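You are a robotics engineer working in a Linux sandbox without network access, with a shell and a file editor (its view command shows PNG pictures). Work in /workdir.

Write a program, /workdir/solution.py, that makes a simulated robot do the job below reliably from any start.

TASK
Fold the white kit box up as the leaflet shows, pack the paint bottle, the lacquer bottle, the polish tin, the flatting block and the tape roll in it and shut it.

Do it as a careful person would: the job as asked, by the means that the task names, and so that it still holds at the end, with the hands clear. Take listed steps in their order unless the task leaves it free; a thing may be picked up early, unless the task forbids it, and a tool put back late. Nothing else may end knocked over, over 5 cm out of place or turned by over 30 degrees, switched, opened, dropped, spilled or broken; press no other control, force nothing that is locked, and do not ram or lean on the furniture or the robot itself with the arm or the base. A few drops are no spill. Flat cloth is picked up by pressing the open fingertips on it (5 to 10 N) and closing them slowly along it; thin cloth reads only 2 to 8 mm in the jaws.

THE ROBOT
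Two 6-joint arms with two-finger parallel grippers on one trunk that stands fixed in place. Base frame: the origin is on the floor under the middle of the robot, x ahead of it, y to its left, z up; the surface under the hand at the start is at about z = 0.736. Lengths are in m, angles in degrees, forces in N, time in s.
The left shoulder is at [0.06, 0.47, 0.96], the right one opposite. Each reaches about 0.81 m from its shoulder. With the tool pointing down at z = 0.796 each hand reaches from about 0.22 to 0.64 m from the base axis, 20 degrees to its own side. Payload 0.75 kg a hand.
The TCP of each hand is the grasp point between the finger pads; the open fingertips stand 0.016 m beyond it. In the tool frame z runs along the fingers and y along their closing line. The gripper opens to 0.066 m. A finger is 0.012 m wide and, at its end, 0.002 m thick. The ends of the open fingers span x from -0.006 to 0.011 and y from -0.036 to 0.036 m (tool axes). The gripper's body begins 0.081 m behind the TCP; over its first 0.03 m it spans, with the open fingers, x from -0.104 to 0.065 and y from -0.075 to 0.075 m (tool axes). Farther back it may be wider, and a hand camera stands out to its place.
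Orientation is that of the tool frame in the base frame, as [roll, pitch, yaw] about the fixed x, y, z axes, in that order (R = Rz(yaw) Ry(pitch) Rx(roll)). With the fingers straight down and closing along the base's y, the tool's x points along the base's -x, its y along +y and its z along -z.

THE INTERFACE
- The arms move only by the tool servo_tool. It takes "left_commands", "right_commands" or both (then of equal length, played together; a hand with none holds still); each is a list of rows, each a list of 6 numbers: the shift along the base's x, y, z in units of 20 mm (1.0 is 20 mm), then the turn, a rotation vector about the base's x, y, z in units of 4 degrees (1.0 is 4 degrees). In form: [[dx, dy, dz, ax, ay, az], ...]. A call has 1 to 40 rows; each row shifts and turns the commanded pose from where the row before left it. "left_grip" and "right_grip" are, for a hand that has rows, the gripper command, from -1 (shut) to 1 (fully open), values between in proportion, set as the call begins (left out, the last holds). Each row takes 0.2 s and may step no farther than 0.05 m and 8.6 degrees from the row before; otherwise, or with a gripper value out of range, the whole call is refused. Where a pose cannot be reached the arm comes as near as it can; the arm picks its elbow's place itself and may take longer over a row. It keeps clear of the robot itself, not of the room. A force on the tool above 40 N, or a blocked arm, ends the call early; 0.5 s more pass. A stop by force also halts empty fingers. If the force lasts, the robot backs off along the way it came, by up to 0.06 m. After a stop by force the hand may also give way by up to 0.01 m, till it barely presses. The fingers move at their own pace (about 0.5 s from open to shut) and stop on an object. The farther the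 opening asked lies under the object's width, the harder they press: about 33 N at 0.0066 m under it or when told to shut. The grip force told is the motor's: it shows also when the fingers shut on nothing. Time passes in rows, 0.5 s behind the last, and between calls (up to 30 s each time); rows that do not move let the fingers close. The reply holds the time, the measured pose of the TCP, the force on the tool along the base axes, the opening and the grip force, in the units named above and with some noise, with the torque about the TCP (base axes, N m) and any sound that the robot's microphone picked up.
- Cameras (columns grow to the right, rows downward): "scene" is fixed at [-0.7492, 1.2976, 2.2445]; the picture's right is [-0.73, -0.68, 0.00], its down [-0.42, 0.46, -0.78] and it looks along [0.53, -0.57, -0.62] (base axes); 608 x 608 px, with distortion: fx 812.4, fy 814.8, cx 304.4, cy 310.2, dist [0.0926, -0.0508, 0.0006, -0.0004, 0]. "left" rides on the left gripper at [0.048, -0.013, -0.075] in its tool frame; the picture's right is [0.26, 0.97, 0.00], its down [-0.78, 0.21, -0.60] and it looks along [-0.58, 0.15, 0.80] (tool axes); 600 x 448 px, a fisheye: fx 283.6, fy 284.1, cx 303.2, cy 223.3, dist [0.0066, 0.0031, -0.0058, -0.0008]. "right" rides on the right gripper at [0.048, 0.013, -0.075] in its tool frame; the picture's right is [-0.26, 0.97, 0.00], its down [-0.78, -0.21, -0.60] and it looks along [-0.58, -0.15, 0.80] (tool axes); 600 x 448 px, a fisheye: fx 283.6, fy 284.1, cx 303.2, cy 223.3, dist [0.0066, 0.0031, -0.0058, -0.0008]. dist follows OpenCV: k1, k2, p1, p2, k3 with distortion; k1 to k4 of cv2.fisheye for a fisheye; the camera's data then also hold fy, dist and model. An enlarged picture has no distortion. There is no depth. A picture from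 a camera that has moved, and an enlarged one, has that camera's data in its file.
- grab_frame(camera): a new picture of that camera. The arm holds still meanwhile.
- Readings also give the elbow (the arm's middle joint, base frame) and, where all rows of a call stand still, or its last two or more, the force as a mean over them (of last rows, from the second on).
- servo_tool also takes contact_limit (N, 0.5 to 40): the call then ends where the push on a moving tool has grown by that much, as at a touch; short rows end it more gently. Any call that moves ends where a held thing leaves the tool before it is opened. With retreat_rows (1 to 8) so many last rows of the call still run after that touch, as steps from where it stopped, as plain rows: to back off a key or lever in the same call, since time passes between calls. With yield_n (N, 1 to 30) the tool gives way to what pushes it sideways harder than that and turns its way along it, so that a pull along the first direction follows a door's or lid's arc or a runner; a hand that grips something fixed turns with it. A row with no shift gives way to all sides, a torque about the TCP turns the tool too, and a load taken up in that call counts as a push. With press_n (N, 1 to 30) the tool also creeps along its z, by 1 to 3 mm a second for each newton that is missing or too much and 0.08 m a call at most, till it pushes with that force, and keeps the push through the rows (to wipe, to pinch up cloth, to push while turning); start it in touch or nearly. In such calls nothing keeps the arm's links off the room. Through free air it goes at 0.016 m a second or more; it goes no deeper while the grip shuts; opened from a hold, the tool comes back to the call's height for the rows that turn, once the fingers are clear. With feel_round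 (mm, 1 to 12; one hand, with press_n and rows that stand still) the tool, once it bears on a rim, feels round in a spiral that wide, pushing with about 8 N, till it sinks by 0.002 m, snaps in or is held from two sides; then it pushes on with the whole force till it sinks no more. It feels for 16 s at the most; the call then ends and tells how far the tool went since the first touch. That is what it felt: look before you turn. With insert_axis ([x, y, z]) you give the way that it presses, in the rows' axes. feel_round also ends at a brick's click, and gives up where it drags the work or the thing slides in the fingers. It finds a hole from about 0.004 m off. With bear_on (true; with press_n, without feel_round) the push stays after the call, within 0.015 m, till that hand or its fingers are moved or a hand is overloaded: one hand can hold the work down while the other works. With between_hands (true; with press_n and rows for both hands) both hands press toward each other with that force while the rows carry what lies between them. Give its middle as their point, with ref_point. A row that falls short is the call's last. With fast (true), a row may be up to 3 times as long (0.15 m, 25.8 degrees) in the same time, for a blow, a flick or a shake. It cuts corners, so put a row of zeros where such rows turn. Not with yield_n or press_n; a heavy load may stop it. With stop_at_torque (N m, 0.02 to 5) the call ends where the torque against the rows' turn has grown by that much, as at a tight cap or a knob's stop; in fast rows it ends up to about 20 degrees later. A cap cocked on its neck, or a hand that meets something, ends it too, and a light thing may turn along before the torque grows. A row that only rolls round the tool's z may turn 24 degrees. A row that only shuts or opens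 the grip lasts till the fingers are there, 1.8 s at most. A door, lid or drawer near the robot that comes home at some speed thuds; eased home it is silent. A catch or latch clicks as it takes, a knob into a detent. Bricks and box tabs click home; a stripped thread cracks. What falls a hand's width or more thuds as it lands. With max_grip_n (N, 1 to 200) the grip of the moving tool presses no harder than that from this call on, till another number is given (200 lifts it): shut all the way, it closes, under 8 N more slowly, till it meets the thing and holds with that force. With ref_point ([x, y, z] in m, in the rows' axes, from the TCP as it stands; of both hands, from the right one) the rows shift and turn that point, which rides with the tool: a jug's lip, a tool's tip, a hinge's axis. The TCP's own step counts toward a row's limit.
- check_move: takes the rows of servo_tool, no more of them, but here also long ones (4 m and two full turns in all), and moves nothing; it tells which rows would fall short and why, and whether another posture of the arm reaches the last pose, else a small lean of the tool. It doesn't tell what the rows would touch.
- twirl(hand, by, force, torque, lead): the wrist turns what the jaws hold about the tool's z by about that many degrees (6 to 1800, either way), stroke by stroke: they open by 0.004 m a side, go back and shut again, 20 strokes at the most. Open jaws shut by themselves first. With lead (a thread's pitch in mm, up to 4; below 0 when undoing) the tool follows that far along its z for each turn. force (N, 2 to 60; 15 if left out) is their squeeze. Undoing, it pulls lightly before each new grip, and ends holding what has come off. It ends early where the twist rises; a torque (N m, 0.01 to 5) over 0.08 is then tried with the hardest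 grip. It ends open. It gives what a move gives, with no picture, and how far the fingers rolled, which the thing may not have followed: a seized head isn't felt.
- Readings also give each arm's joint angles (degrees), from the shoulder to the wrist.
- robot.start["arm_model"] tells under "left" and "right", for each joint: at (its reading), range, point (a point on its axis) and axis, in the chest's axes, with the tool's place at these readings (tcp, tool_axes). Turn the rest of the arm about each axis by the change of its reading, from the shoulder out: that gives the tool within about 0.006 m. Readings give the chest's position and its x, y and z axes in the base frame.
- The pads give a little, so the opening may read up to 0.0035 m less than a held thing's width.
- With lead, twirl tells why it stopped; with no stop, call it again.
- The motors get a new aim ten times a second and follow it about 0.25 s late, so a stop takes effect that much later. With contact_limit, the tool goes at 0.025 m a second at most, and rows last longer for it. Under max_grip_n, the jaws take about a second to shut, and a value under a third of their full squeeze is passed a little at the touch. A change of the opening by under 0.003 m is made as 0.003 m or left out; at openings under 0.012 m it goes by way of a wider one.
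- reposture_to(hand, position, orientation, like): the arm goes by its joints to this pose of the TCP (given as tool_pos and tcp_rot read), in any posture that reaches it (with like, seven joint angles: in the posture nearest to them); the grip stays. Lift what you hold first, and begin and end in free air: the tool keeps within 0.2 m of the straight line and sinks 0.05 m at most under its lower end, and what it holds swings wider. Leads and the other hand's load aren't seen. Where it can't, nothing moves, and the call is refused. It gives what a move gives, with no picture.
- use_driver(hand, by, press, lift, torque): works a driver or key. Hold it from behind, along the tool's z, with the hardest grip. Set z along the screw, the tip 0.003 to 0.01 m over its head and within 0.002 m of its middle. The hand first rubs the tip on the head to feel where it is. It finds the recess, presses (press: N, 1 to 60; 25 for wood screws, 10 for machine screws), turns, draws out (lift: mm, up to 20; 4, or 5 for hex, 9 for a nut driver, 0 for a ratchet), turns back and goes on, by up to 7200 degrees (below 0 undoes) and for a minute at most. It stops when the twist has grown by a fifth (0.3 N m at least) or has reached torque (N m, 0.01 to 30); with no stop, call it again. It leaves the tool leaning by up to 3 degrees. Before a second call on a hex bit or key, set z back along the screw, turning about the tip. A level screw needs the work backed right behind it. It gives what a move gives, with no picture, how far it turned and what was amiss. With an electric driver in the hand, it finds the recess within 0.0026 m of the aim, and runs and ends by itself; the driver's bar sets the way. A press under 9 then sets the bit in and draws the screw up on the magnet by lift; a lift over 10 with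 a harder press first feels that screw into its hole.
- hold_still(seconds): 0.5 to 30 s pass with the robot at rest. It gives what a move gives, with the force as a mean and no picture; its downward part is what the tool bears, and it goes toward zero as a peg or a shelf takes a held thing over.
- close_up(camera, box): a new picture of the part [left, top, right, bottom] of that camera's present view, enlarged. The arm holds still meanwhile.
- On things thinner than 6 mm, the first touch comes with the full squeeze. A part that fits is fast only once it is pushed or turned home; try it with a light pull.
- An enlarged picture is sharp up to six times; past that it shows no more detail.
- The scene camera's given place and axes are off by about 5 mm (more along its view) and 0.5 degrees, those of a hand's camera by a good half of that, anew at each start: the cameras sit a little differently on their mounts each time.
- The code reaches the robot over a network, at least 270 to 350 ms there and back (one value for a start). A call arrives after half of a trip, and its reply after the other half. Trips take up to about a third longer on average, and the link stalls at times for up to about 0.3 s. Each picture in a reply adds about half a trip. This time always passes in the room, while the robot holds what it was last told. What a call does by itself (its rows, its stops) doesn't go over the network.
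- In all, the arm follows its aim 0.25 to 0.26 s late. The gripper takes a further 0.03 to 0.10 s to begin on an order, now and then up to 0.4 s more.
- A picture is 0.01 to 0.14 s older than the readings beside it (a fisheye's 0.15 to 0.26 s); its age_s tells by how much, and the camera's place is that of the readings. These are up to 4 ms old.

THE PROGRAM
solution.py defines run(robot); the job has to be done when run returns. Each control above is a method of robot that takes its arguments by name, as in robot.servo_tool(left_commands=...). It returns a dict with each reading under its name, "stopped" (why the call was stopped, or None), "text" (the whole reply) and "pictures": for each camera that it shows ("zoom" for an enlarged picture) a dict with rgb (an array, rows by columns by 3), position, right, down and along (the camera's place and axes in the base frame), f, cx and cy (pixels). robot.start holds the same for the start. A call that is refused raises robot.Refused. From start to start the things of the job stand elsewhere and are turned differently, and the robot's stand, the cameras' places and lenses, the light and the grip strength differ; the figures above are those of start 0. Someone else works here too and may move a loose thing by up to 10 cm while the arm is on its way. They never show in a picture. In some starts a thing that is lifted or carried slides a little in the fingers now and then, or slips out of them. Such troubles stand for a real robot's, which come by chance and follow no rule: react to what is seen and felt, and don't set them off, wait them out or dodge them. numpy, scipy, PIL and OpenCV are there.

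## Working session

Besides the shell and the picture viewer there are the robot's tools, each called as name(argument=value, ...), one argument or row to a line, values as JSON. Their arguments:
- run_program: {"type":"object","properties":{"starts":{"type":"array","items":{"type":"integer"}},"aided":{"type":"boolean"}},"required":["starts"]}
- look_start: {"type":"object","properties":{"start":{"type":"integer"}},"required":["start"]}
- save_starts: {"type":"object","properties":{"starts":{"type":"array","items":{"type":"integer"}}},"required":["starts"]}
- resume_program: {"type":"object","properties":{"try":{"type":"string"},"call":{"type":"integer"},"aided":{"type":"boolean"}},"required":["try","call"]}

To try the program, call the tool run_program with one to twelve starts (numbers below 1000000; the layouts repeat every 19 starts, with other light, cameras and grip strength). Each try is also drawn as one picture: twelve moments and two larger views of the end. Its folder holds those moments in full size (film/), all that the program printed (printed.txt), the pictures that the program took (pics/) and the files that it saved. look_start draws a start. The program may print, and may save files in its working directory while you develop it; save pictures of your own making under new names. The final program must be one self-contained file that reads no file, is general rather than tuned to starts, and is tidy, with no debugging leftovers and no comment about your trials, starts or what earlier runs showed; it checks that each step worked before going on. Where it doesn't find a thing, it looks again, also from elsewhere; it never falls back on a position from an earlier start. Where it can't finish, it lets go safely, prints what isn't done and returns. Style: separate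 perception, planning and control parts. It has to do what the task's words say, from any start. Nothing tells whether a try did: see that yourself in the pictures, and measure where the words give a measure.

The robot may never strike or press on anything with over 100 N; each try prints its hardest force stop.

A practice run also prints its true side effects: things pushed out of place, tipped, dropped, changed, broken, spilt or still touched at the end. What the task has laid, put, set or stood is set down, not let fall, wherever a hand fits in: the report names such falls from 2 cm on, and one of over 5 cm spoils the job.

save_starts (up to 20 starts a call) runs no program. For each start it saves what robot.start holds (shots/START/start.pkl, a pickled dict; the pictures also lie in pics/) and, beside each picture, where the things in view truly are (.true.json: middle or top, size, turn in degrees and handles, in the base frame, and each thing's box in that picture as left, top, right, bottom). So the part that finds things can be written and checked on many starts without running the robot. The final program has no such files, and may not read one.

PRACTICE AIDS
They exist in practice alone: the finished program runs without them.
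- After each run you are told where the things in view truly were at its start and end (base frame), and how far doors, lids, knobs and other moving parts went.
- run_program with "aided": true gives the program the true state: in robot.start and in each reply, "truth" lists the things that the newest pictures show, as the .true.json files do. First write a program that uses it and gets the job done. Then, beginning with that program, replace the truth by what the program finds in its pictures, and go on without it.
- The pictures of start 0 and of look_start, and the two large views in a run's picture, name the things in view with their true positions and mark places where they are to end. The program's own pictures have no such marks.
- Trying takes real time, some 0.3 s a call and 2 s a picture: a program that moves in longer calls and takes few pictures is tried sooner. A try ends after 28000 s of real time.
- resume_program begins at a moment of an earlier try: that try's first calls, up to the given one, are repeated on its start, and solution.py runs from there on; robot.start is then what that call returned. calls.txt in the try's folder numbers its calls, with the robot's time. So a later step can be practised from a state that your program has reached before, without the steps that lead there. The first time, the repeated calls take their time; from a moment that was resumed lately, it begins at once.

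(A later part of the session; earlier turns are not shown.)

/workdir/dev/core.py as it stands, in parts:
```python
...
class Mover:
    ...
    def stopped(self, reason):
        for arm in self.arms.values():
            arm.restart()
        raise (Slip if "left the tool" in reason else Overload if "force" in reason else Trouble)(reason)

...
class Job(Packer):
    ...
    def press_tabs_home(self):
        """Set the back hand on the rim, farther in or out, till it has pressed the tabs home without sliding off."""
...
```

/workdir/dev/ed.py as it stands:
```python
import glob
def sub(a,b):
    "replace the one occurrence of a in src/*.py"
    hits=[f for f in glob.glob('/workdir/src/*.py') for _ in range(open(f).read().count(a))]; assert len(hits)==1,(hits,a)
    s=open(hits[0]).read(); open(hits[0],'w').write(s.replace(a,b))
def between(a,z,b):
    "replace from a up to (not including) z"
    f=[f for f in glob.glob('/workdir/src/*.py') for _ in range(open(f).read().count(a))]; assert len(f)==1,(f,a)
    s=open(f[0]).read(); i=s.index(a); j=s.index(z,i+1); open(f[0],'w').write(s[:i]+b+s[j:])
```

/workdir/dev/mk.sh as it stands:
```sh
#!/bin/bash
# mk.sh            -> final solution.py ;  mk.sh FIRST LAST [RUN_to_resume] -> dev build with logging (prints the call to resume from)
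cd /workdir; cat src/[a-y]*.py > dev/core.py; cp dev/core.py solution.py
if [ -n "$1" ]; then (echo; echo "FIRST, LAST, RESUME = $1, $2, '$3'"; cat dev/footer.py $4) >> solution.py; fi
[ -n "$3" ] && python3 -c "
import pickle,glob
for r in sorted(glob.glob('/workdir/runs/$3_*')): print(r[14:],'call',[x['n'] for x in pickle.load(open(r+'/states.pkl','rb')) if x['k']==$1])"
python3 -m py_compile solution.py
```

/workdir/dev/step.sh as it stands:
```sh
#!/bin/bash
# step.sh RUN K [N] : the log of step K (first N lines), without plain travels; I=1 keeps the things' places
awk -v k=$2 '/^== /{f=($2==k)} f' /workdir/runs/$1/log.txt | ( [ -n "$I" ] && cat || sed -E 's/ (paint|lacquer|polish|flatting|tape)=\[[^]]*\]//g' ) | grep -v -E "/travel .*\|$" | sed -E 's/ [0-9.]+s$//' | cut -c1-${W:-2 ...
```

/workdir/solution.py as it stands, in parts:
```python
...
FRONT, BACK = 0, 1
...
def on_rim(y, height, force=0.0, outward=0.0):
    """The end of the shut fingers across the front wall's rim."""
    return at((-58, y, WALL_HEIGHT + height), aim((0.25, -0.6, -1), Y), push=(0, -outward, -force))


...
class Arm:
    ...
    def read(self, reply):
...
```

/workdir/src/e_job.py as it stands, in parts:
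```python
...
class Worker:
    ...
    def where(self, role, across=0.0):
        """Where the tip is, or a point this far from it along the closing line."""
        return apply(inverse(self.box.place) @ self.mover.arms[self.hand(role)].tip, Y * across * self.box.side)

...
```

run_program(
  starts=[117,118,119,120,121,122,123,124],
  aided=true,
)

```text
start 117: the program ran to its end; ended at 1207 s after 523 calls; force stops 0; side effects: none; picture: runs/118_start117/film.png
truly, at the start (base frame, m): white kit box middle [0.446, 0.1, 0.733], turned -4.0 degrees; paint bottle middle [0.381, -0.228, 0.742], turned 158.0 degrees; white kit box inside top [0.446, 0.102, 0.734], turned -4.0 degrees; lacquer bottle middle [0.485, -0.271, 0.742], turned 11.0 degrees; polish tin middle [0.605, -0.165, 0.741], turned -48.0 degrees; flatting block middle [0.305, 0.55, 0.741], turned -27.0 degrees; tape roll middle [0.417, 0.528, 0.74], turned -5.0 degrees; white kit box inner wall middle [0.435, -0.069, 0.733], turned to -0.0 degrees (shut 90.0, open 0.0); white kit box left front ear middle [0.317, -0.005, 0.733], turned to -0.0 degrees (shut 90.0, open 0.0); white kit box wall top middle [0.437, -0.041, 0.733], turned to -0.0 degrees (shut 90.0, open 0.0); white kit box front wall middle [0.439, -0.012, 0.733], turned to -0.0 degrees (shut 90.0, open 0.0); white kit box left lid wing middle [0.348, 0.329, 0.733], turned to 0.0 degrees (shut 90.0, open 0.0); white kit box left side middle [0.324, 0.108, 0.733], turned to 0.0 degrees (shut 90.0, open 0.0); white kit box lid middle [0.459, 0.319, 0.733], turned to 0.0 degrees (shut 90.0, open 0.0); white kit box left back ear middle [0.331, 0.219, 0.733], turned to 0.0 degrees (shut 90.0, open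 0.0); white kit box back wall middle [0.453, 0.212, 0.733], turned to -0.0 degrees (shut 90.0, open 0.0)
truly, at the end (base frame, m): white kit box wall top middle [0.41, -0.13, 0.784], turned to 93.5 degrees (shut 90.0, open 0.0); white kit box front wall middle [0.41, -0.134, 0.758], turned to 89.5 degrees (shut 90.0, open 0.0); white kit box inner wall middle [0.41, -0.126, 0.758], turned to 85.7 degrees (shut 90.0, open 0.0); white kit box lid flap middle [0.41, -0.122, 0.76], turned to 86.5 degrees (shut 90.0, open 0.0); white kit box lid middle [0.409, -0.04, 0.783], turned to 93.2 degrees (shut 90.0, open 0.0); white kit box left side middle [0.313, -0.047, 0.758], turned to 89.7 degrees (shut 90.0, open 0.0); white kit box left lid wing middle [0.32, -0.043, 0.763], turned to 97.1 degrees (shut 90.0, open 0.0); white kit box back wall middle [0.409, 0.041, 0.758], turned to 87.6 degrees (shut 90.0, open 0.0); white kit box right side middle [0.506, -0.047, 0.758], turned to 89.7 degrees (shut 90.0, open 0.0); leaflet middle [0.746, 0.305, 0.864], turned -98.0 degrees
truly, parts that move: white kit box inner wall turns from 90 (shut) to 0 (open) degrees: -0 at the start, -0 to 99.8 on the way, 85.7 at the end; white kit box left front ear turns from 90 (shut) to 0 (open) degrees: -0 at the start, -20.5 to 148.8 on the way, 89.6 at the end; white kit box wall top turns from 90 (shut) to 0 (open) degrees: -0 at the start, -0 to 97 on the way, 93.5 at the end; white kit box front wall turns from 90 (shut) to 0 (open) degrees: -0 at the start, -0 to 91.5 on the way, 89.5 at the end; white kit box left lid wing turns from 90 (shut) to 0 (open) degrees: 0 at the start, 0 to 163.7 on the way, 97.1 at the end; white kit box left side turns from 90 (shut) to 0 (open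) degrees: 0 at the start, 0 to 143.4 on the way, 89.7 at the end; white kit box lid turns from 90 (shut) to 0 (open) degrees: 0 at the start, -2.4 to 93.2 on the way, 93.2 at the end; white kit box left back ear turns from 90 (shut) to 0 (open) degrees: 0 at the start, -8.3 to 147.7 on the way, 89.4 at the end

start 118: the program ran to its end; ended at 1137 s after 502 calls; force stops 0; side effects: none; picture: runs/118_start118/film.png
truly, at the start (base frame, m): white kit box middle [0.369, -0.116, 0.742], turned 11.0 degrees; paint bottle middle [0.317, -0.388, 0.751], turned -111.0 degrees; white kit box inside top [0.368, -0.114, 0.743], turned 11.0 degrees; lacquer bottle middle [0.304, -0.492, 0.751], turned 40.0 degrees; polish tin middle [0.509, -0.397, 0.75], turned -84.0 degrees; flatting block middle [0.405, 0.342, 0.75], turned -79.0 degrees; tape roll middle [0.384, 0.449, 0.749], turned -152.0 degrees; white kit box lid middle [0.328, 0.1, 0.742], turned to 0.0 degrees (shut 90.0, open 0.0); white kit box back wall middle [0.348, -0.005, 0.742], turned to -0.0 degrees (shut 90.0, open 0.0); white kit box right lid wing middle [0.437, 0.124, 0.742], turned to 0.0 degrees (shut 90.0, open 0.0); white kit box right back ear middle [0.468, 0.017, 0.742], turned to 0.0 degrees (shut 90.0, open 0.0); white kit box left lid wing middle [0.217, 0.082, 0.742], turned to 0.0 degrees (shut 90.0, open 0.0); white kit box lid flap middle [0.309, 0.201, 0.742], turned to 0.0 degrees (shut 90.0, open 0.0); white kit box left back ear middle [0.228, -0.029, 0.742], turned to 0.0 degrees (shut 90.0, open 0.0); white kit box left front ear middle [0.27, -0.249, 0.742], turned to -0.0 degrees (shut 90.0, open 0.0); white kit box wall top middle [0.395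, -0.254, 0.742], turned to -0.0 degrees (shut 90.0, open 0.0)
truly, at the end (base frame, m): white kit box wall top middle [0.406, -0.129, 0.793], turned to 92.2 degrees (shut 90.0, open 0.0); white kit box front wall middle [0.406, -0.132, 0.767], turned to 89.4 degrees (shut 90.0, open 0.0); white kit box inner wall middle [0.406, -0.125, 0.767], turned to 87.0 degrees (shut 90.0, open 0.0); white kit box lid flap middle [0.406, -0.12, 0.773], turned to 87.6 degrees (shut 90.0, open 0.0); white kit box lid middle [0.406, -0.038, 0.793], turned to 92.0 degrees (shut 90.0, open 0.0); white kit box left lid wing middle [0.316, -0.042, 0.774], turned to 95.0 degrees (shut 90.0, open 0.0); white kit box left side middle [0.309, -0.045, 0.767], turned to 89.4 degrees (shut 90.0, open 0.0); white kit box back wall middle [0.406, 0.043, 0.767], turned to 87.5 degrees (shut 90.0, open 0.0); white kit box right side middle [0.503, -0.045, 0.767], turned to 89.4 degrees (shut 90.0, open 0.0); leaflet middle [0.73, -0.123, 0.873], turned -103.0 degrees
truly, parts that move: white kit box lid turns from 90 (shut) to 0 (open) degrees: 0 at the start, -2.4 to 92 on the way, 92 at the end; white kit box back wall turns from 90 (shut) to 0 (open) degrees: -0 at the start, -0.1 to 90.5 on the way, 87.5 at the end; white kit box right lid wing turns from 90 (shut) to 0 (open) degrees: 0 at the start, 0 to 161 on the way, 95.4 at the end; white kit box right back ear turns from 90 (shut) to 0 (open) degrees: 0 at the start, -0.8 to 148.8 on the way, 89.4 at the end; white kit box left lid wing turns from 90 (shut) to 0 (open) degrees: 0 at the start, 0 to 160.2 on the way, 95 at the end; white kit box lid flap turns from 90 (shut) to 0 (open) degrees: 0 at the start, 0 to 96.5 on the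 way, 87.6 at the end; white kit box left back ear turns from 90 (shut) to 0 (open) degrees: 0 at the start, -9.3 to 148.1 on the way, 89.4 at the end; white kit box left front ear turns from 90 (shut) to 0 (open) degrees: -0 at the start, -22.1 to 150.6 on the way, 89.6 at the end

start 119: the program ran to its end; ended at 1204 s after 516 calls; force stops 0; side effects: none; picture: runs/118_start119/film.png
truly, at the start (base frame, m): white kit box middle [0.435, -0.19, 0.737], turned -11.0 degrees; paint bottle middle [0.242, -0.477, 0.746], turned 154.0 degrees; white kit box inside top [0.435, -0.189, 0.738], turned -11.0 degrees; lacquer bottle middle [0.476, -0.443, 0.746], turned 23.0 degrees; polish tin middle [0.425, -0.591, 0.745], turned -169.0 degrees; flatting block middle [0.481, 0.206, 0.745], turned 172.0 degrees; tape roll middle [0.366, 0.233, 0.744], turned 41.0 degrees; white kit box left back ear middle [0.338, -0.056, 0.737], turned to 0.0 degrees (shut 90.0, open 0.0); white kit box left side middle [0.315, -0.166, 0.737], turned to 0.0 degrees (shut 90.0, open 0.0); white kit box left lid wing middle [0.37, 0.05, 0.737], turned to 0.0 degrees (shut 90.0, open 0.0); white kit box back wall middle [0.457, -0.08, 0.737], turned to -0.0 degrees (shut 90.0, open 0.0); white kit box lid middle [0.479, 0.025, 0.737], turned to 0.0 degrees (shut 90.0, open 0.0); white kit box left front ear middle [0.293, -0.276, 0.737], turned to -0.0 degrees (shut 90.0, open 0.0); white kit box inner wall middle [0.402, -0.356, 0.737], turned to -0.0 degrees (shut 90.0, open 0.0); white kit box front wall middle [0.413, -0.3, 0.737], turned to -0.0 degrees (shut 90.0, open 0.0); white kit box lid flap middle [0.499, 0.125, 0.737], turned to 0.0 degrees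 (shut 90.0, open 0.0)
truly, at the end (base frame, m): white kit box middle [0.395, -0.049, 0.737], turned 0.0 degrees; white kit box wall top middle [0.395, -0.133, 0.788], turned to 85.6 degrees (shut 90.0, open 0.0); white kit box front wall middle [0.395, -0.136, 0.763], turned to 89.4 degrees (shut 90.0, open 0.0); white kit box inner wall middle [0.395, -0.129, 0.763], turned to 93.6 degrees (shut 90.0, open 0.0); white kit box lid flap middle [0.395, -0.125, 0.767], turned to 87.4 degrees (shut 90.0, open 0.0); white kit box lid middle [0.395, -0.042, 0.788], turned to 92.2 degrees (shut 90.0, open 0.0); white kit box left lid wing middle [0.305, -0.045, 0.769], turned to 96.7 degrees (shut 90.0, open 0.0); white kit box left side middle [0.298, -0.049, 0.763], turned to 89.2 degrees (shut 90.0, open 0.0); white kit box back wall middle [0.395, 0.038, 0.763], turned to 87.5 degrees (shut 90.0, open 0.0); white kit box right side middle [0.492, -0.05, 0.763], turned to 89.2 degrees (shut 90.0, open 0.0)
truly, parts that move: white kit box left back ear turns from 90 (shut) to 0 (open) degrees: 0 at the start, -10.2 to 147.6 on the way, 89.5 at the end; white kit box left side turns from 90 (shut) to 0 (open) degrees: 0 at the start, 0 to 144.6 on the way, 89.2 at the end; white kit box left lid wing turns from 90 (shut) to 0 (open) degrees: 0 at the start, 0 to 163 on the way, 96.7 at the end; white kit box back wall turns from 90 (shut) to 0 (open) degrees: -0 at the start, -0.1 to 90.5 on the way, 87.5 at the end; white kit box lid turns from 90 (shut) to 0 (open) degrees: 0 at the start, -0.8 to 92.2 on the way, 92.2 at the end; white kit box left front ear turns from 90 (shut) to 0 (open) degrees: -0 at the start, -23.6 to 151.3 on the way, 89.6 at the end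; white kit box inner wall turns from 90 (shut) to 0 (open) degrees: -0 at the start, -0 to 121.4 on the way, 93.6 at the end; white kit box front wall turns from 90 (shut) to 0 (open) degrees: -0 at the start, -0 to 91.7 on the way, 89.4 at the end

start 120: the program ran to its end; ended at 1116 s after 489 calls; force stops 0; side effects: none; picture: runs/118_start120/film.png
truly, at the start (base frame, m): white kit box middle [0.39, -0.05, 0.732], turned 0.0 degrees; paint bottle middle [0.35, -0.336, 0.741], turned -85.0 degrees; white kit box inside top [0.39, -0.049, 0.733], turned 0.0 degrees; lacquer bottle middle [0.384, -0.455, 0.741], turned -91.0 degrees; polish tin middle [0.49, -0.34, 0.74], turned 131.0 degrees; flatting block middle [0.283, 0.336, 0.74], turned -37.0 degrees; tape roll middle [0.444, 0.369, 0.739], turned 100.0 degrees; white kit box inner wall middle [0.39, -0.22, 0.732], turned to -0.0 degrees (shut 90.0, open 0.0); white kit box wall top middle [0.39, -0.191, 0.732], turned to -0.0 degrees (shut 90.0, open 0.0); white kit box front wall middle [0.39, -0.163, 0.732], turned to -0.0 degrees (shut 90.0, open 0.0); white kit box right front ear middle [0.512, -0.163, 0.732], turned to -0.0 degrees (shut 90.0, open 0.0); white kit box left front ear middle [0.268, -0.163, 0.732], turned to -0.0 degrees (shut 90.0, open 0.0); white kit box right side middle [0.512, -0.05, 0.732], turned to 0.0 degrees (shut 90.0, open 0.0); white kit box back wall middle [0.39, 0.062, 0.732], turned to -0.0 degrees (shut 90.0, open 0.0); white kit box left back ear middle [0.268, 0.062, 0.732], turned to 0.0 degrees (shut 90.0, open 0.0); white kit box lid middle [0.39, 0.169, 0.732], turned to 0.0 degrees (shut 90.0, open 0.0)
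truly, at the end (base frame, m): white kit box middle [0.403, -0.051, 0.732], turned -1.0 degrees; white kit box wall top middle [0.402, -0.134, 0.783], turned to 87.3 degrees (shut 90.0, open 0.0); white kit box front wall middle [0.402, -0.138, 0.757], turned to 89.4 degrees (shut 90.0, open 0.0); white kit box inner wall middle [0.402, -0.131, 0.758], turned to 91.9 degrees (shut 90.0, open 0.0); white kit box lid flap middle [0.402, -0.126, 0.761], turned to 87.1 degrees (shut 90.0, open 0.0); white kit box lid middle [0.403, -0.044, 0.782], turned to 92.6 degrees (shut 90.0, open 0.0); white kit box left lid wing middle [0.313, -0.046, 0.763], turned to 95.4 degrees (shut 90.0, open 0.0); white kit box left side middle [0.306, -0.05, 0.757], turned to 89.3 degrees (shut 90.0, open 0.0); white kit box back wall middle [0.404, 0.037, 0.757], turned to 87.6 degrees (shut 90.0, open 0.0); white kit box right side middle [0.499, -0.052, 0.757], turned to 89.3 degrees (shut 90.0, open 0.0)
truly, parts that move: white kit box inner wall turns from 90 (shut) to 0 (open) degrees: -0 at the start, -0 to 122.3 on the way, 91.9 at the end; white kit box wall top turns from 90 (shut) to 0 (open) degrees: -0 at the start, -0 to 90.9 on the way, 87.3 at the end; white kit box front wall turns from 90 (shut) to 0 (open) degrees: -0 at the start, -0 to 92 on the way, 89.4 at the end; white kit box right front ear turns from 90 (shut) to 0 (open) degrees: -0 at the start, -10.8 to 150.8 on the way, 89.6 at the end; white kit box left front ear turns from 90 (shut) to 0 (open) degrees: -0 at the start, -19.1 to 148.6 on the way, 89.6 at the end; white kit box right side turns from 90 (shut) to 0 (open) degrees: 0 at the start, 0 to 139.8 on the way, 89.3 at the end; white kit box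 back wall turns from 90 (shut) to 0 (open) degrees: -0 at the start, -0.2 to 90.5 on the way, 87.6 at the end; white kit box left back ear turns from 90 (shut) to 0 (open) degrees: 0 at the start, -7.5 to 148.9 on the way, 89.5 at the end

start 121: the program ran to its end; ended at 1196 s after 530 calls; force stops 4, the hardest at 40 N; side effects: none; picture: runs/118_start121/film.png
truly, at the start (base frame, m): white kit box middle [0.4, 0.053, 0.742], turned -173.0 degrees; paint bottle middle [0.38, -0.348, 0.752], turned 126.0 degrees; white kit box inside top [0.401, 0.051, 0.744], turned -173.0 degrees; lacquer bottle middle [0.334, -0.531, 0.752], turned -17.0 degrees; polish tin middle [0.258, -0.351, 0.751], turned -64.0 degrees; flatting block middle [0.512, 0.312, 0.751], turned 119.0 degrees; tape roll middle [0.389, 0.318, 0.75], turned 57.0 degrees; white kit box right side middle [0.279, 0.038, 0.742], turned to 0.0 degrees (shut 90.0, open 0.0); white kit box lid flap middle [0.439, -0.266, 0.742], turned to 0.0 degrees (shut 90.0, open 0.0); white kit box front wall middle [0.387, 0.165, 0.742], turned to -0.0 degrees (shut 90.0, open 0.0); white kit box back wall middle [0.414, -0.058, 0.742], turned to -0.0 degrees (shut 90.0, open 0.0); white kit box right front ear middle [0.266, 0.15, 0.742], turned to -0.0 degrees (shut 90.0, open 0.0); white kit box right back ear middle [0.293, -0.073, 0.742], turned to 0.0 degrees (shut 90.0, open 0.0); white kit box wall top middle [0.383, 0.193, 0.742], turned to -0.0 degrees (shut 90.0, open 0.0); white kit box left side middle [0.522, 0.068, 0.742], turned to 0.0 degrees (shut 90.0, open 0.0); white kit box inner wall middle [0.38, 0.221, 0.742], turned to -0.0 degrees (shut 90.0, open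 0.0)
truly, at the end (base frame, m): white kit box wall top middle [0.407, 0.133, 0.793], turned to 87.0 degrees (shut 90.0, open 0.0); white kit box front wall middle [0.407, 0.136, 0.768], turned to 89.4 degrees (shut 90.0, open 0.0); white kit box lid flap middle [0.407, 0.124, 0.772], turned to 87.1 degrees (shut 90.0, open 0.0); white kit box lid middle [0.407, 0.042, 0.793], turned to 92.6 degrees (shut 90.0, open 0.0); white kit box right side middle [0.31, 0.05, 0.768], turned to 89.3 degrees (shut 90.0, open 0.0); white kit box back wall middle [0.407, -0.039, 0.768], turned to 87.5 degrees (shut 90.0, open 0.0); white kit box left side middle [0.504, 0.049, 0.768], turned to 89.3 degrees (shut 90.0, open 0.0)
truly, parts that move: white kit box right side turns from 90 (shut) to 0 (open) degrees: 0 at the start, 0 to 144.6 on the way, 89.3 at the end; white kit box lid flap turns from 90 (shut) to 0 (open) degrees: 0 at the start, 0 to 96.9 on the way, 87.1 at the end; white kit box front wall turns from 90 (shut) to 0 (open) degrees: -0 at the start, -0 to 92 on the way, 89.4 at the end; white kit box back wall turns from 90 (shut) to 0 (open) degrees: -0 at the start, -0.3 to 90.5 on the way, 87.5 at the end; white kit box right front ear turns from 90 (shut) to 0 (open) degrees: -0 at the start, -23.6 to 148.8 on the way, 89.6 at the end; white kit box right back ear turns from 90 (shut) to 0 (open) degrees: 0 at the start, -10.3 to 147.3 on the way, 89.5 at the end; white kit box wall top turns from 90 (shut) to 0 (open) degrees: -0 at the start, -0 to 90.9 on the way, 87 at the end; white kit box left side turns from 90 (shut) to 0 (open) degrees: 0 at the start, 0 to 141.4 on the way, 89.3 at the end

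start 122: the program ran to its end; ended at 1184 s after 545 calls; force stops 0; side effects: none; picture: runs/118_start122/film.png
truly, at the start (base frame, m): white kit box middle [0.443, 0.04, 0.747], turned 179.0 degrees; paint bottle middle [0.252, -0.272, 0.757], turned 13.0 degrees; white kit box inside top [0.443, 0.039, 0.749], turned 179.0 degrees; lacquer bottle middle [0.508, -0.37, 0.757], turned 93.0 degrees; polish tin middle [0.321, -0.366, 0.756], turned 127.0 degrees; flatting block middle [0.358, 0.351, 0.756], turned -30.0 degrees; tape roll middle [0.528, 0.355, 0.755], turned -81.0 degrees; white kit box right front ear middle [0.323, 0.155, 0.747], turned to -0.0 degrees (shut 90.0, open 0.0); white kit box right lid wing middle [0.327, -0.18, 0.747], turned to 0.0 degrees (shut 90.0, open 0.0); white kit box lid middle [0.438, -0.179, 0.747], turned to 0.0 degrees (shut 90.0, open 0.0); white kit box right side middle [0.321, 0.043, 0.747], turned to 0.0 degrees (shut 90.0, open 0.0); white kit box front wall middle [0.445, 0.153, 0.747], turned to -0.0 degrees (shut 90.0, open 0.0); white kit box wall top middle [0.446, 0.181, 0.747], turned to -0.0 degrees (shut 90.0, open 0.0); white kit box back wall middle [0.441, -0.072, 0.747], turned to -0.0 degrees (shut 90.0, open 0.0); white kit box right back ear middle [0.319, -0.069, 0.747], turned to 0.0 degrees (shut 90.0, open 0.0); white kit box lid flap middle [0.436, -0.281, 0.747], turned to 0.0 degrees (shut 90.0, open 0.0)
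truly, at the end (base frame, m): white kit box wall top middle [0.402, 0.131, 0.799], turned to 87.2 degrees (shut 90.0, open 0.0); white kit box front wall middle [0.402, 0.134, 0.773], turned to 89.4 degrees (shut 90.0, open 0.0); white kit box lid flap middle [0.402, 0.123, 0.774], turned to 86.3 degrees (shut 90.0, open 0.0); white kit box lid middle [0.401, 0.04, 0.797], turned to 93.4 degrees (shut 90.0, open 0.0); white kit box right side middle [0.304, 0.048, 0.773], turned to 89.4 degrees (shut 90.0, open 0.0); white kit box right lid wing middle [0.31, 0.044, 0.777], turned to 93.7 degrees (shut 90.0, open 0.0); white kit box back wall middle [0.4, -0.04, 0.773], turned to 87.6 degrees (shut 90.0, open 0.0); white kit box left side middle [0.498, 0.046, 0.773], turned to 89.4 degrees (shut 90.0, open 0.0)
truly, parts that move: white kit box right front ear turns from 90 (shut) to 0 (open) degrees: -0 at the start, -18.8 to 151.2 on the way, 89.6 at the end; white kit box right lid wing turns from 90 (shut) to 0 (open) degrees: 0 at the start, 0 to 158.2 on the way, 93.7 at the end; white kit box lid turns from 90 (shut) to 0 (open) degrees: 0 at the start, 0 to 93.4 on the way, 93.4 at the end; white kit box right side turns from 90 (shut) to 0 (open) degrees: 0 at the start, 0 to 142.8 on the way, 89.4 at the end; white kit box front wall turns from 90 (shut) to 0 (open) degrees: -0 at the start, -0 to 92.3 on the way, 89.4 at the end; white kit box wall top turns from 90 (shut) to 0 (open) degrees: -0 at the start, -0 to 89.3 on the way, 87.2 at the end; white kit box back wall turns from 90 (shut) to 0 (open) degrees: -0 at the start, -0.1 to 90.5 on the way, 87.6 at the end; white kit box right back ear turns from 90 (shut) to 0 (open) degrees: 0 at the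 start, -7.1 to 149 on the way, 89.6 at the end

start 123: the program ran to its end; ended at 1179 s after 508 calls; force stops 0; side effects: none; picture: runs/118_start123/film.png
truly, at the start (base frame, m): white kit box middle [0.471, -0.101, 0.74], turned -6.0 degrees; paint bottle middle [0.33, -0.36, 0.75], turned 138.0 degrees; white kit box inside top [0.471, -0.099, 0.742], turned -6.0 degrees; lacquer bottle middle [0.589, -0.413, 0.75], turned 154.0 degrees; polish tin middle [0.418, -0.401, 0.749], turned -78.0 degrees; flatting block middle [0.59, 0.388, 0.749], turned 178.0 degrees; tape roll middle [0.466, 0.332, 0.748], turned 148.0 degrees; white kit box left lid wing middle [0.383, 0.132, 0.74], turned to 0.0 degrees (shut 90.0, open 0.0); white kit box left back ear middle [0.361, 0.023, 0.74], turned to 0.0 degrees (shut 90.0, open 0.0); white kit box left front ear middle [0.338, -0.2, 0.74], turned to -0.0 degrees (shut 90.0, open 0.0); white kit box front wall middle [0.46, -0.213, 0.74], turned to -0.0 degrees (shut 90.0, open 0.0); white kit box wall top middle [0.457, -0.241, 0.74], turned to -0.0 degrees (shut 90.0, open 0.0); white kit box inner wall middle [0.454, -0.27, 0.74], turned to -0.0 degrees (shut 90.0, open 0.0); white kit box lid middle [0.494, 0.117, 0.74], turned to 0.0 degrees (shut 90.0, open 0.0); white kit box left side middle [0.35, -0.088, 0.74], turned to 0.0 degrees (shut 90.0, open 0.0); white kit box back wall middle [0.483, 0.011, 0.74], turned to -0.0 degrees (shut 90.0, open 0.0)
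truly, at the end (base frame, m): white kit box wall top middle [0.405, -0.127, 0.792], turned to 86.7 degrees (shut 90.0, open 0.0); white kit box front wall middle [0.405, -0.131, 0.766], turned to 89.4 degrees (shut 90.0, open 0.0); white kit box inner wall middle [0.405, -0.123, 0.767], turned to 92.5 degrees (shut 90.0, open 0.0); white kit box lid flap middle [0.405, -0.119, 0.769], turned to 87.0 degrees (shut 90.0, open 0.0); white kit box lid middle [0.406, -0.037, 0.791], turned to 92.7 degrees (shut 90.0, open 0.0); white kit box left lid wing middle [0.315, -0.039, 0.771], turned to 94.4 degrees (shut 90.0, open 0.0); white kit box left side middle [0.309, -0.043, 0.766], turned to 89.3 degrees (shut 90.0, open 0.0); white kit box back wall middle [0.406, 0.044, 0.766], turned to 87.6 degrees (shut 90.0, open 0.0); white kit box right side middle [0.502, -0.044, 0.766], turned to 89.3 degrees (shut 90.0, open 0.0)
truly, parts that move: white kit box left lid wing turns from 90 (shut) to 0 (open) degrees: 0 at the start, 0 to 159.4 on the way, 94.4 at the end; white kit box left back ear turns from 90 (shut) to 0 (open) degrees: 0 at the start, -8.1 to 148.7 on the way, 89.6 at the end; white kit box left front ear turns from 90 (shut) to 0 (open) degrees: -0 at the start, -20.1 to 149.8 on the way, 89.6 at the end; white kit box front wall turns from 90 (shut) to 0 (open) degrees: -0 at the start, -0 to 92.5 on the way, 89.4 at the end; white kit box wall top turns from 90 (shut) to 0 (open) degrees: -0 at the start, -0 to 90.3 on the way, 86.7 at the end; white kit box inner wall turns from 90 (shut) to 0 (open) degrees: -0 at the start, -0 to 119.8 on the way, 92.5 at the end; white kit box lid turns from 90 (shut) to 0 (open) degrees: 0 at the start, -2.5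 to 92.7 on the way, 92.7 at the end; white kit box left side turns from 90 (shut) to 0 (open) degrees: 0 at the start, 0 to 143.3 on the way, 89.3 at the end

start 124: the program ran to its end; ended at 1162 s after 501 calls; force stops 0; side effects: none; picture: runs/118_start124/film.png
truly, at the start (base frame, m): white kit box middle [0.356, -0.071, 0.736], turned -3.0 degrees; paint bottle middle [0.385, -0.389, 0.746], turned -23.0 degrees; white kit box inside top [0.356, -0.069, 0.738], turned -3.0 degrees; lacquer bottle middle [0.548, -0.428, 0.746], turned 76.0 degrees; polish tin middle [0.374, -0.474, 0.745], turned -59.0 degrees; flatting block middle [0.376, 0.354, 0.745], turned -115.0 degrees; tape roll middle [0.537, 0.278, 0.744], turned -12.0 degrees; white kit box inner wall middle [0.347, -0.24, 0.736], turned to -0.0 degrees (shut 90.0, open 0.0); white kit box right front ear middle [0.472, -0.189, 0.736], turned to -0.0 degrees (shut 90.0, open 0.0); white kit box wall top middle [0.348, -0.212, 0.736], turned to -0.0 degrees (shut 90.0, open 0.0); white kit box back wall middle [0.361, 0.042, 0.736], turned to -0.0 degrees (shut 90.0, open 0.0); white kit box lid middle [0.367, 0.148, 0.736], turned to 0.0 degrees (shut 90.0, open 0.0); white kit box front wall middle [0.35, -0.183, 0.736], turned to -0.0 degrees (shut 90.0, open 0.0); white kit box left back ear middle [0.24, 0.047, 0.736], turned to 0.0 degrees (shut 90.0, open 0.0); white kit box left lid wing middle [0.255, 0.157, 0.736], turned to 0.0 degrees (shut 90.0, open 0.0); white kit box right back ear middle [0.483, 0.035, 0.736], turned to 0.0 degrees (shut 90.0, open 0.0)
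truly, at the end (base frame, m): white kit box middle [0.427, -0.05, 0.736], turned 0.0 degrees; white kit box wall top middle [0.428, -0.134, 0.788], turned to 87.1 degrees (shut 90.0, open 0.0); white kit box front wall middle [0.428, -0.137, 0.762], turned to 89.4 degrees (shut 90.0, open 0.0); white kit box inner wall middle [0.428, -0.13, 0.763], turned to 92.1 degrees (shut 90.0, open 0.0); white kit box lid flap middle [0.428, -0.125, 0.766], turned to 87.1 degrees (shut 90.0, open 0.0); white kit box left side middle [0.33, -0.051, 0.762], turned to 89.3 degrees (shut 90.0, open 0.0); white kit box lid middle [0.427, -0.043, 0.787], turned to 92.5 degrees (shut 90.0, open 0.0); white kit box back wall middle [0.426, 0.038, 0.762], turned to 87.5 degrees (shut 90.0, open 0.0); white kit box right lid wing middle [0.518, -0.046, 0.767], turned to 94.2 degrees (shut 90.0, open 0.0); white kit box right side middle [0.524, -0.049, 0.762], turned to 89.3 degrees (shut 90.0, open 0.0)
truly, parts that move: white kit box inner wall turns from 90 (shut) to 0 (open) degrees: -0 at the start, -0 to 120.9 on the way, 92.1 at the end; white kit box right front ear turns from 90 (shut) to 0 (open) degrees: -0 at the start, -12.7 to 150.8 on the way, 89.6 at the end; white kit box wall top turns from 90 (shut) to 0 (open) degrees: -0 at the start, -0 to 90.2 on the way, 87.1 at the end; white kit box back wall turns from 90 (shut) to 0 (open) degrees: -0 at the start, -0.2 to 90.5 on the way, 87.5 at the end; white kit box lid turns from 90 (shut) to 0 (open) degrees: 0 at the start, -2.3 to 92.5 on the way, 92.5 at the end; white kit box front wall turns from 90 (shut) to 0 (open) degrees: -0 at the start, -0 to 92.2 on the way, 89.4 at the end; white kit box left back ear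 turns from 90 (shut) to 0 (open) degrees: 0 at the start, -9.4 to 148.4 on the way, 89.5 at the end; white kit box left lid wing turns from 90 (shut) to 0 (open) degrees: 0 at the start, 0 to 158.2 on the way, 93.7 at the end
```

```bash
cd /workdir; cat > dev/lv.sh <<'E'
#!/bin/bash
for r in "$@"; do r=$(basename $r); echo "== $r"; /workdir/dev/step.sh $r 9 400 | grep -E "work_rim|click|^# .*limit" | sed -E 's/ s[+-]=[0-9]*//g; s/ fe[+-]=[0-9]*//g; s/press_tabs_home.work_rim/P/; s/ e\[[^]]*\]//g; s/box=.*\]//; s/^[0-9]+ //; s/ inner=[0-9]+//; s/[lr]\[[0-9][^]]*\] F\[[^]]*\]//; s/ w[0-9]+//g; s/ \|//; s/\[.stopped.*/STOP/; s/\[.heard: //' | tr '\n' ';'; echo; done
E
chmod +x dev/lv.sh; dev/lv.sh runs/118_*; grep -c "passed its limit" runs/118_start121/log.txt
```

```text
== 118_start117
# 253 click, click'];P l[-58 -83 54] F[10 -18 24] ;P l[-59 -82 52] F[6 -12 28]  rim=93;
== 118_start118
P l[-58 -83 55] F[8 -14 24]  rim=73;# 237 click, click'];P l[-59 -82 53] F[6 -10 32] ;
== 118_start119
P l[-58 -82 56] F[6 -11 26]  rim=60;# 251 click, click'];P l[-58 -79 53] F[8 -12 29] ;
== 118_start120
P l[-59 -82 56] F[4 -10 24] ;# 218 click, click'];P l[-59 -79 53] F[10 -17 31] ;
== 118_start121
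P  r[-59 -82 55] F[9 18 27];# 230 click, click'];# 232 STOP;P  r[-57 -79 53] F[-3 -7 0];P  r[-59 -85 55] F[8 15 26];# 240 STOP;P  r[-59 -84 54] F[-5 -9 -1];P  r[-59 -80 52] F[7 14 27];# 248 STOP;P  r[-59 -79 51] F[-6 -11 0];P  r[-59 -82 52] F[8 15 23];# 254 STOP;P  r[-59 -82 52] F[-3 -8 0];
== 118_start122
P  r[-58 -86 57] F[5 13 23];# 233 click, click'];P  r[-59 -84 54] F[3 2 32];
== 118_start123
P l[-57 -82 55] F[10 -18 25] ;# 246 click, click'];P l[-57 -79 51] F[10 -15 29] ;
== 118_start124
P l[-59 -82 55] F[8 -18 26] ;# 217 click, click'];P l[-59 -80 52] F[10 -16 30] ;
4
```

```bash
cd /workdir && PYTHONPATH=dev python3 - <<'E'
from ed import sub
sub('''        for shift in (-0.5, -2.5, 1.5, -0.5):
            y = self.where(FRONT)[1] + shift
''','''        force = 27
        for shift in (-0.5, -2.5, 1.5, -0.5):
            y = self.where(FRONT)[1] + shift
''')
sub('''            with suppress(Overload):
                if self.work_rim(y):
                    return

    def work_rim(self, y):
        """Bear on the rim and work the pinch till both tabs have clicked; then press the rim level."""
''','''            try:
                if self.work_rim(y, force):
                    return
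            except Overload:
                force -= 3

    def work_rim(self, y, force):
        """Bear on the rim and work the pinch till both tabs have clicked; then press it level with this force."""
''')
sub("[on_rim(y, 0, 28, 1.5)]","[on_rim(y, 0, force, 1.5)]")
E
dev/mk.sh && awk 'length>120{print FILENAME": "FNR}' solution.py; python3 -m pyflakes solution.py 2>&1 | head; grep -n -i -E "truth|pickle|open\(|imwrite|debug|trial|start [0-9]|run [0-9]|TODO|print\(" solution.py; sed -n 1,30p solution.py; sed -n 96,126p src/e_job.py; sed -n 495,530p src/e_job.py
```

```text
python3.13: No module named pyflakes
1269:    """What is known of one arm: readings, the last command, and how both differ from the truth."""
1589:                print(f"{title}: {trouble}")
1999:    print("Not done: " + ", ".join(title for title, _ in steps) if steps else "The box is folded, packed and shut.")
"""Folds the white kit box up from its flat blank, packs five things in it and shuts it."""

import re
from contextlib import suppress
from functools import cached_property, partial
from typing import NamedTuple

import cv2
import numpy as np
from scipy.optimize import least_squares
from scipy.spatial import KDTree
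from scipy.spatial.transform import Rotation

# ============================================================== geometry helpers
# Lengths are in millimetres; poses are 4 x 4 matrices.

X, Y, Z = np.eye(3)
HANDS = ("left", "right")


def unit(v):
    v = np.asarray(v, float)
    return v / np.linalg.norm(v, axis=-1, keepdims=True)


def dot(a, b):
    return np.sum(a * b, axis=-1)


def sin(degrees):
    def withdraw(self):
        """Let go of the card, and lead both hands back along their fingers and up."""
        hands, hold, self.pinned = HANDS, self.pinned, None
        if hold:
            hands = self.hand(1 - hold.role), self.hand(hold.role)
            self.go(hold.role, [hold.stop(3, 15)], speed=40)
        for hand in hands:
            arm = self.mover.arms[hand]
            if self.box and arm.tip[2, 3] < clear_height(self.box):
                if arm.pinching:
                    self.mover.grip(hand, max(arm.width + 8, 40))
                way = [Stop(arm.tip), Stop(pose(Z * 10) @ arm.tip @ pose(-Z * 50))]
                self.mover.move({hand: way}, speed=60, free=True)
        if self.box:
            self.rest(HANDS)

    def attempt(self, title, step, tries=4):
        for _ in range(tries):
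            try:
                step()
                return True
            except (Trouble, ValueError, cv2.error) as trouble:  # the last two, where a picture gives nothing to fit
                print(f"{title}: {trouble}")
                with suppress(Trouble):
                    self.withdraw()
        return False


class Packer(Worker):
    """Finds the blank and the things, and moves the things."""

        if self.lid_angle(front | {BACK: HIGH_LOOKOUT}) < 168:
            if not self.is_at(self.packing_spot(), 3):
                self.shift_tray(self.packing_spot())
            self.fold_lid_over()
            for _ in range(3):
                self.tuck_flap_in()
                if self.lid_angle(front) > 168:
                    break
            check(self.lid_angle(both) > 168, "the flap isn't in")
        self.travel({FRONT: on_top(75)}, 0)
        self.go(FRONT, [on_top(WALL_HEIGHT + 1)], speed=30, rest=3)
        check(self.lid_angle(both) > 175, "the lid doesn't stay down")

    def steps(self):
        ears = [f"{end} ear{sign}" for end in ("front", "back") for sign in "-+"]
        return [("find the blank and the things", self.find_all), ("make room", self.clear_ground),
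                ("lay the blank out", self.lay_out),
                *((f"fold {name}", partial(self.fold_leaf, name)) for name in ("side+", "side-")),
                *((f"fold {name}", partial(self.fold_ear, name)) for name in ears),
                ("lock the front wall", self.roll_front_wall), ("shift the tray", lambda: self.shift_tray(self.spot())),
                *((f"fold {name}", partial(self.fold_leaf, name)) for name in ("wing+", "wing-", "flap")),
                ("raise the back wall", self.raise_back_wall),
                *((f"pack the {name}", partial(self.pack, name)) for name in BERTHS),
                ("check the packing", self.check_packing), ("shut the lid", self.shut)]


def run(robot):
    job = Job(robot)
    steps = job.steps()
    while steps and job.attempt(*steps[0]):
        steps.pop(0)
    with suppress(Trouble):
        job.withdraw()
    print("Not done: " + ", ".join(title for title, _ in steps) if steps else "The box is folded, packed and shut.")
```

```bash
cd /workdir && python3 - <<'E'
import ast,re,collections
src=open('solution.py').read()
t=ast.parse(src)
names=collections.Counter(re.findall(r'[A-Za-z_]\w*',src))
defs=[]
for n in ast.walk(t):
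    if isinstance(n,(ast.FunctionDef,ast.ClassDef)): defs.append(n.name)
for n in t.body:
    if isinstance(n,ast.Assign):
        for x in ast.walk(n.targets[0]):
            if isinstance(x,ast.Name): defs.append(x.id)
    if isinstance(n,(ast.Import,ast.ImportFrom)):
        defs+= [(a.asname or a.name).split('.')[0] for a in n.names]
print('unused:',[d for d in defs if names[d]<2])
E
grep -n "#" solution.py | cut -c1-150 | sed 's/^\([0-9]*\):.*# /\1 # /' | head -70; md5sum solution.py
```

```text
unused: ['run']
14 # ============================================================== geometry helpers
15 # Lengths are in millimetres; poses are 4 x 4 matrices.
103 # ============================================================== arm model
112 # the point between the fingertips, in the tool frame
171 # ============================================================== box model
172 # Box frame: x across the base, y from the front wall toward the lid, z up from the card's middle plane.
173 # A panel is given as it lies in the flat blank; "+" and "-" name the panels at positive and negative x.
256 # spot: x, y, yaw
307 # ============================================================== perception: pictures
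328 # 1 where it is white
329 # low where dark or coloured
355 # ============================================================== perception: the box
458 # ============================================================== perception: the arms' errors
469 # one for each spot at which the blank has lain
511 # ============================================================== perception: the things to pack and the table
562 # the turn after which it looks the same; 0 if it is round
563 # where along its length it is gripped
577 # the middle of its underside
613 # there, things lie close and in shade
614 # the fingers hide the ground beside it
654 # ============================================================== perception: what is known so far
723 # ============================================================== planning: what the arms can do
785 # ============================================================== planning: folding
786 # All in the box frame. The front hand works from the front wall's side, the back hand from the lid's.
790 # the folds from which a finger gets under a panel, and under the lid
791 # for folding the walls, and the lid
793 # for packing
794 # N
846 # the point of the crease in line with where the edge is pried
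847 # from there to the free edge
848 # the hand's opening
850 # of the fingers along the crease: to pry, to bend
851 # from where it is pried to where it is bent
852 # the least angle that will do, and the one to try for
853 # how far it is bent at first, and at most
854 # for which it is held bent
908 # The flap is creased only in part: its spring against the front wall is what keeps the lid shut.
915 # openings
936 # in line with a tab
1021 # a lid that is creased already is pushed at its root, or its wings would meet the ears
1048 # ============================================================== planning: room on the table, and packing
1050 # Where each thing goes: across the tray, and from its middle toward the robot's left.
1054 # N
1055 # costs of a plan; a millimetre or degree of lacking room costs 20
1056 # from a grip to where the hand looks at the thing
1154 # the opening with which the hand comes down
1155 # tip poses from the grip to the release
1260 # ============================================================== control
1262 # a joint's lag for each N m of its motor
1263 # N m a radian, against what the tip touches
1264 # how far a joint trails its aim
1278 # of the command
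1369 # card that is only pushed may leave the fingers without harm
1474 # ============================================================== the job
1482 # the hold that is being kept
1588 # the last two, where a picture gives nothing to fit
1772 # at last, the inner finger rides on the card
1777 # in one sweep, the finger would lose its bite
1873 # the tabs stand on the floor; a tilt lifts them off it
1879 # on letting go, the robot has eased its arm
7a43dd1ddcb41522e02a635da5407d0c  solution.py
```

```bash
cd /workdir && cp solution.py old/final_119.py && tail -3 solution.py
```

```text
    with suppress(Trouble):
        job.withdraw()
    print("Not done: " + ", ".join(title for title, _ in steps) if steps else "The box is folded, packed and shut.")
```

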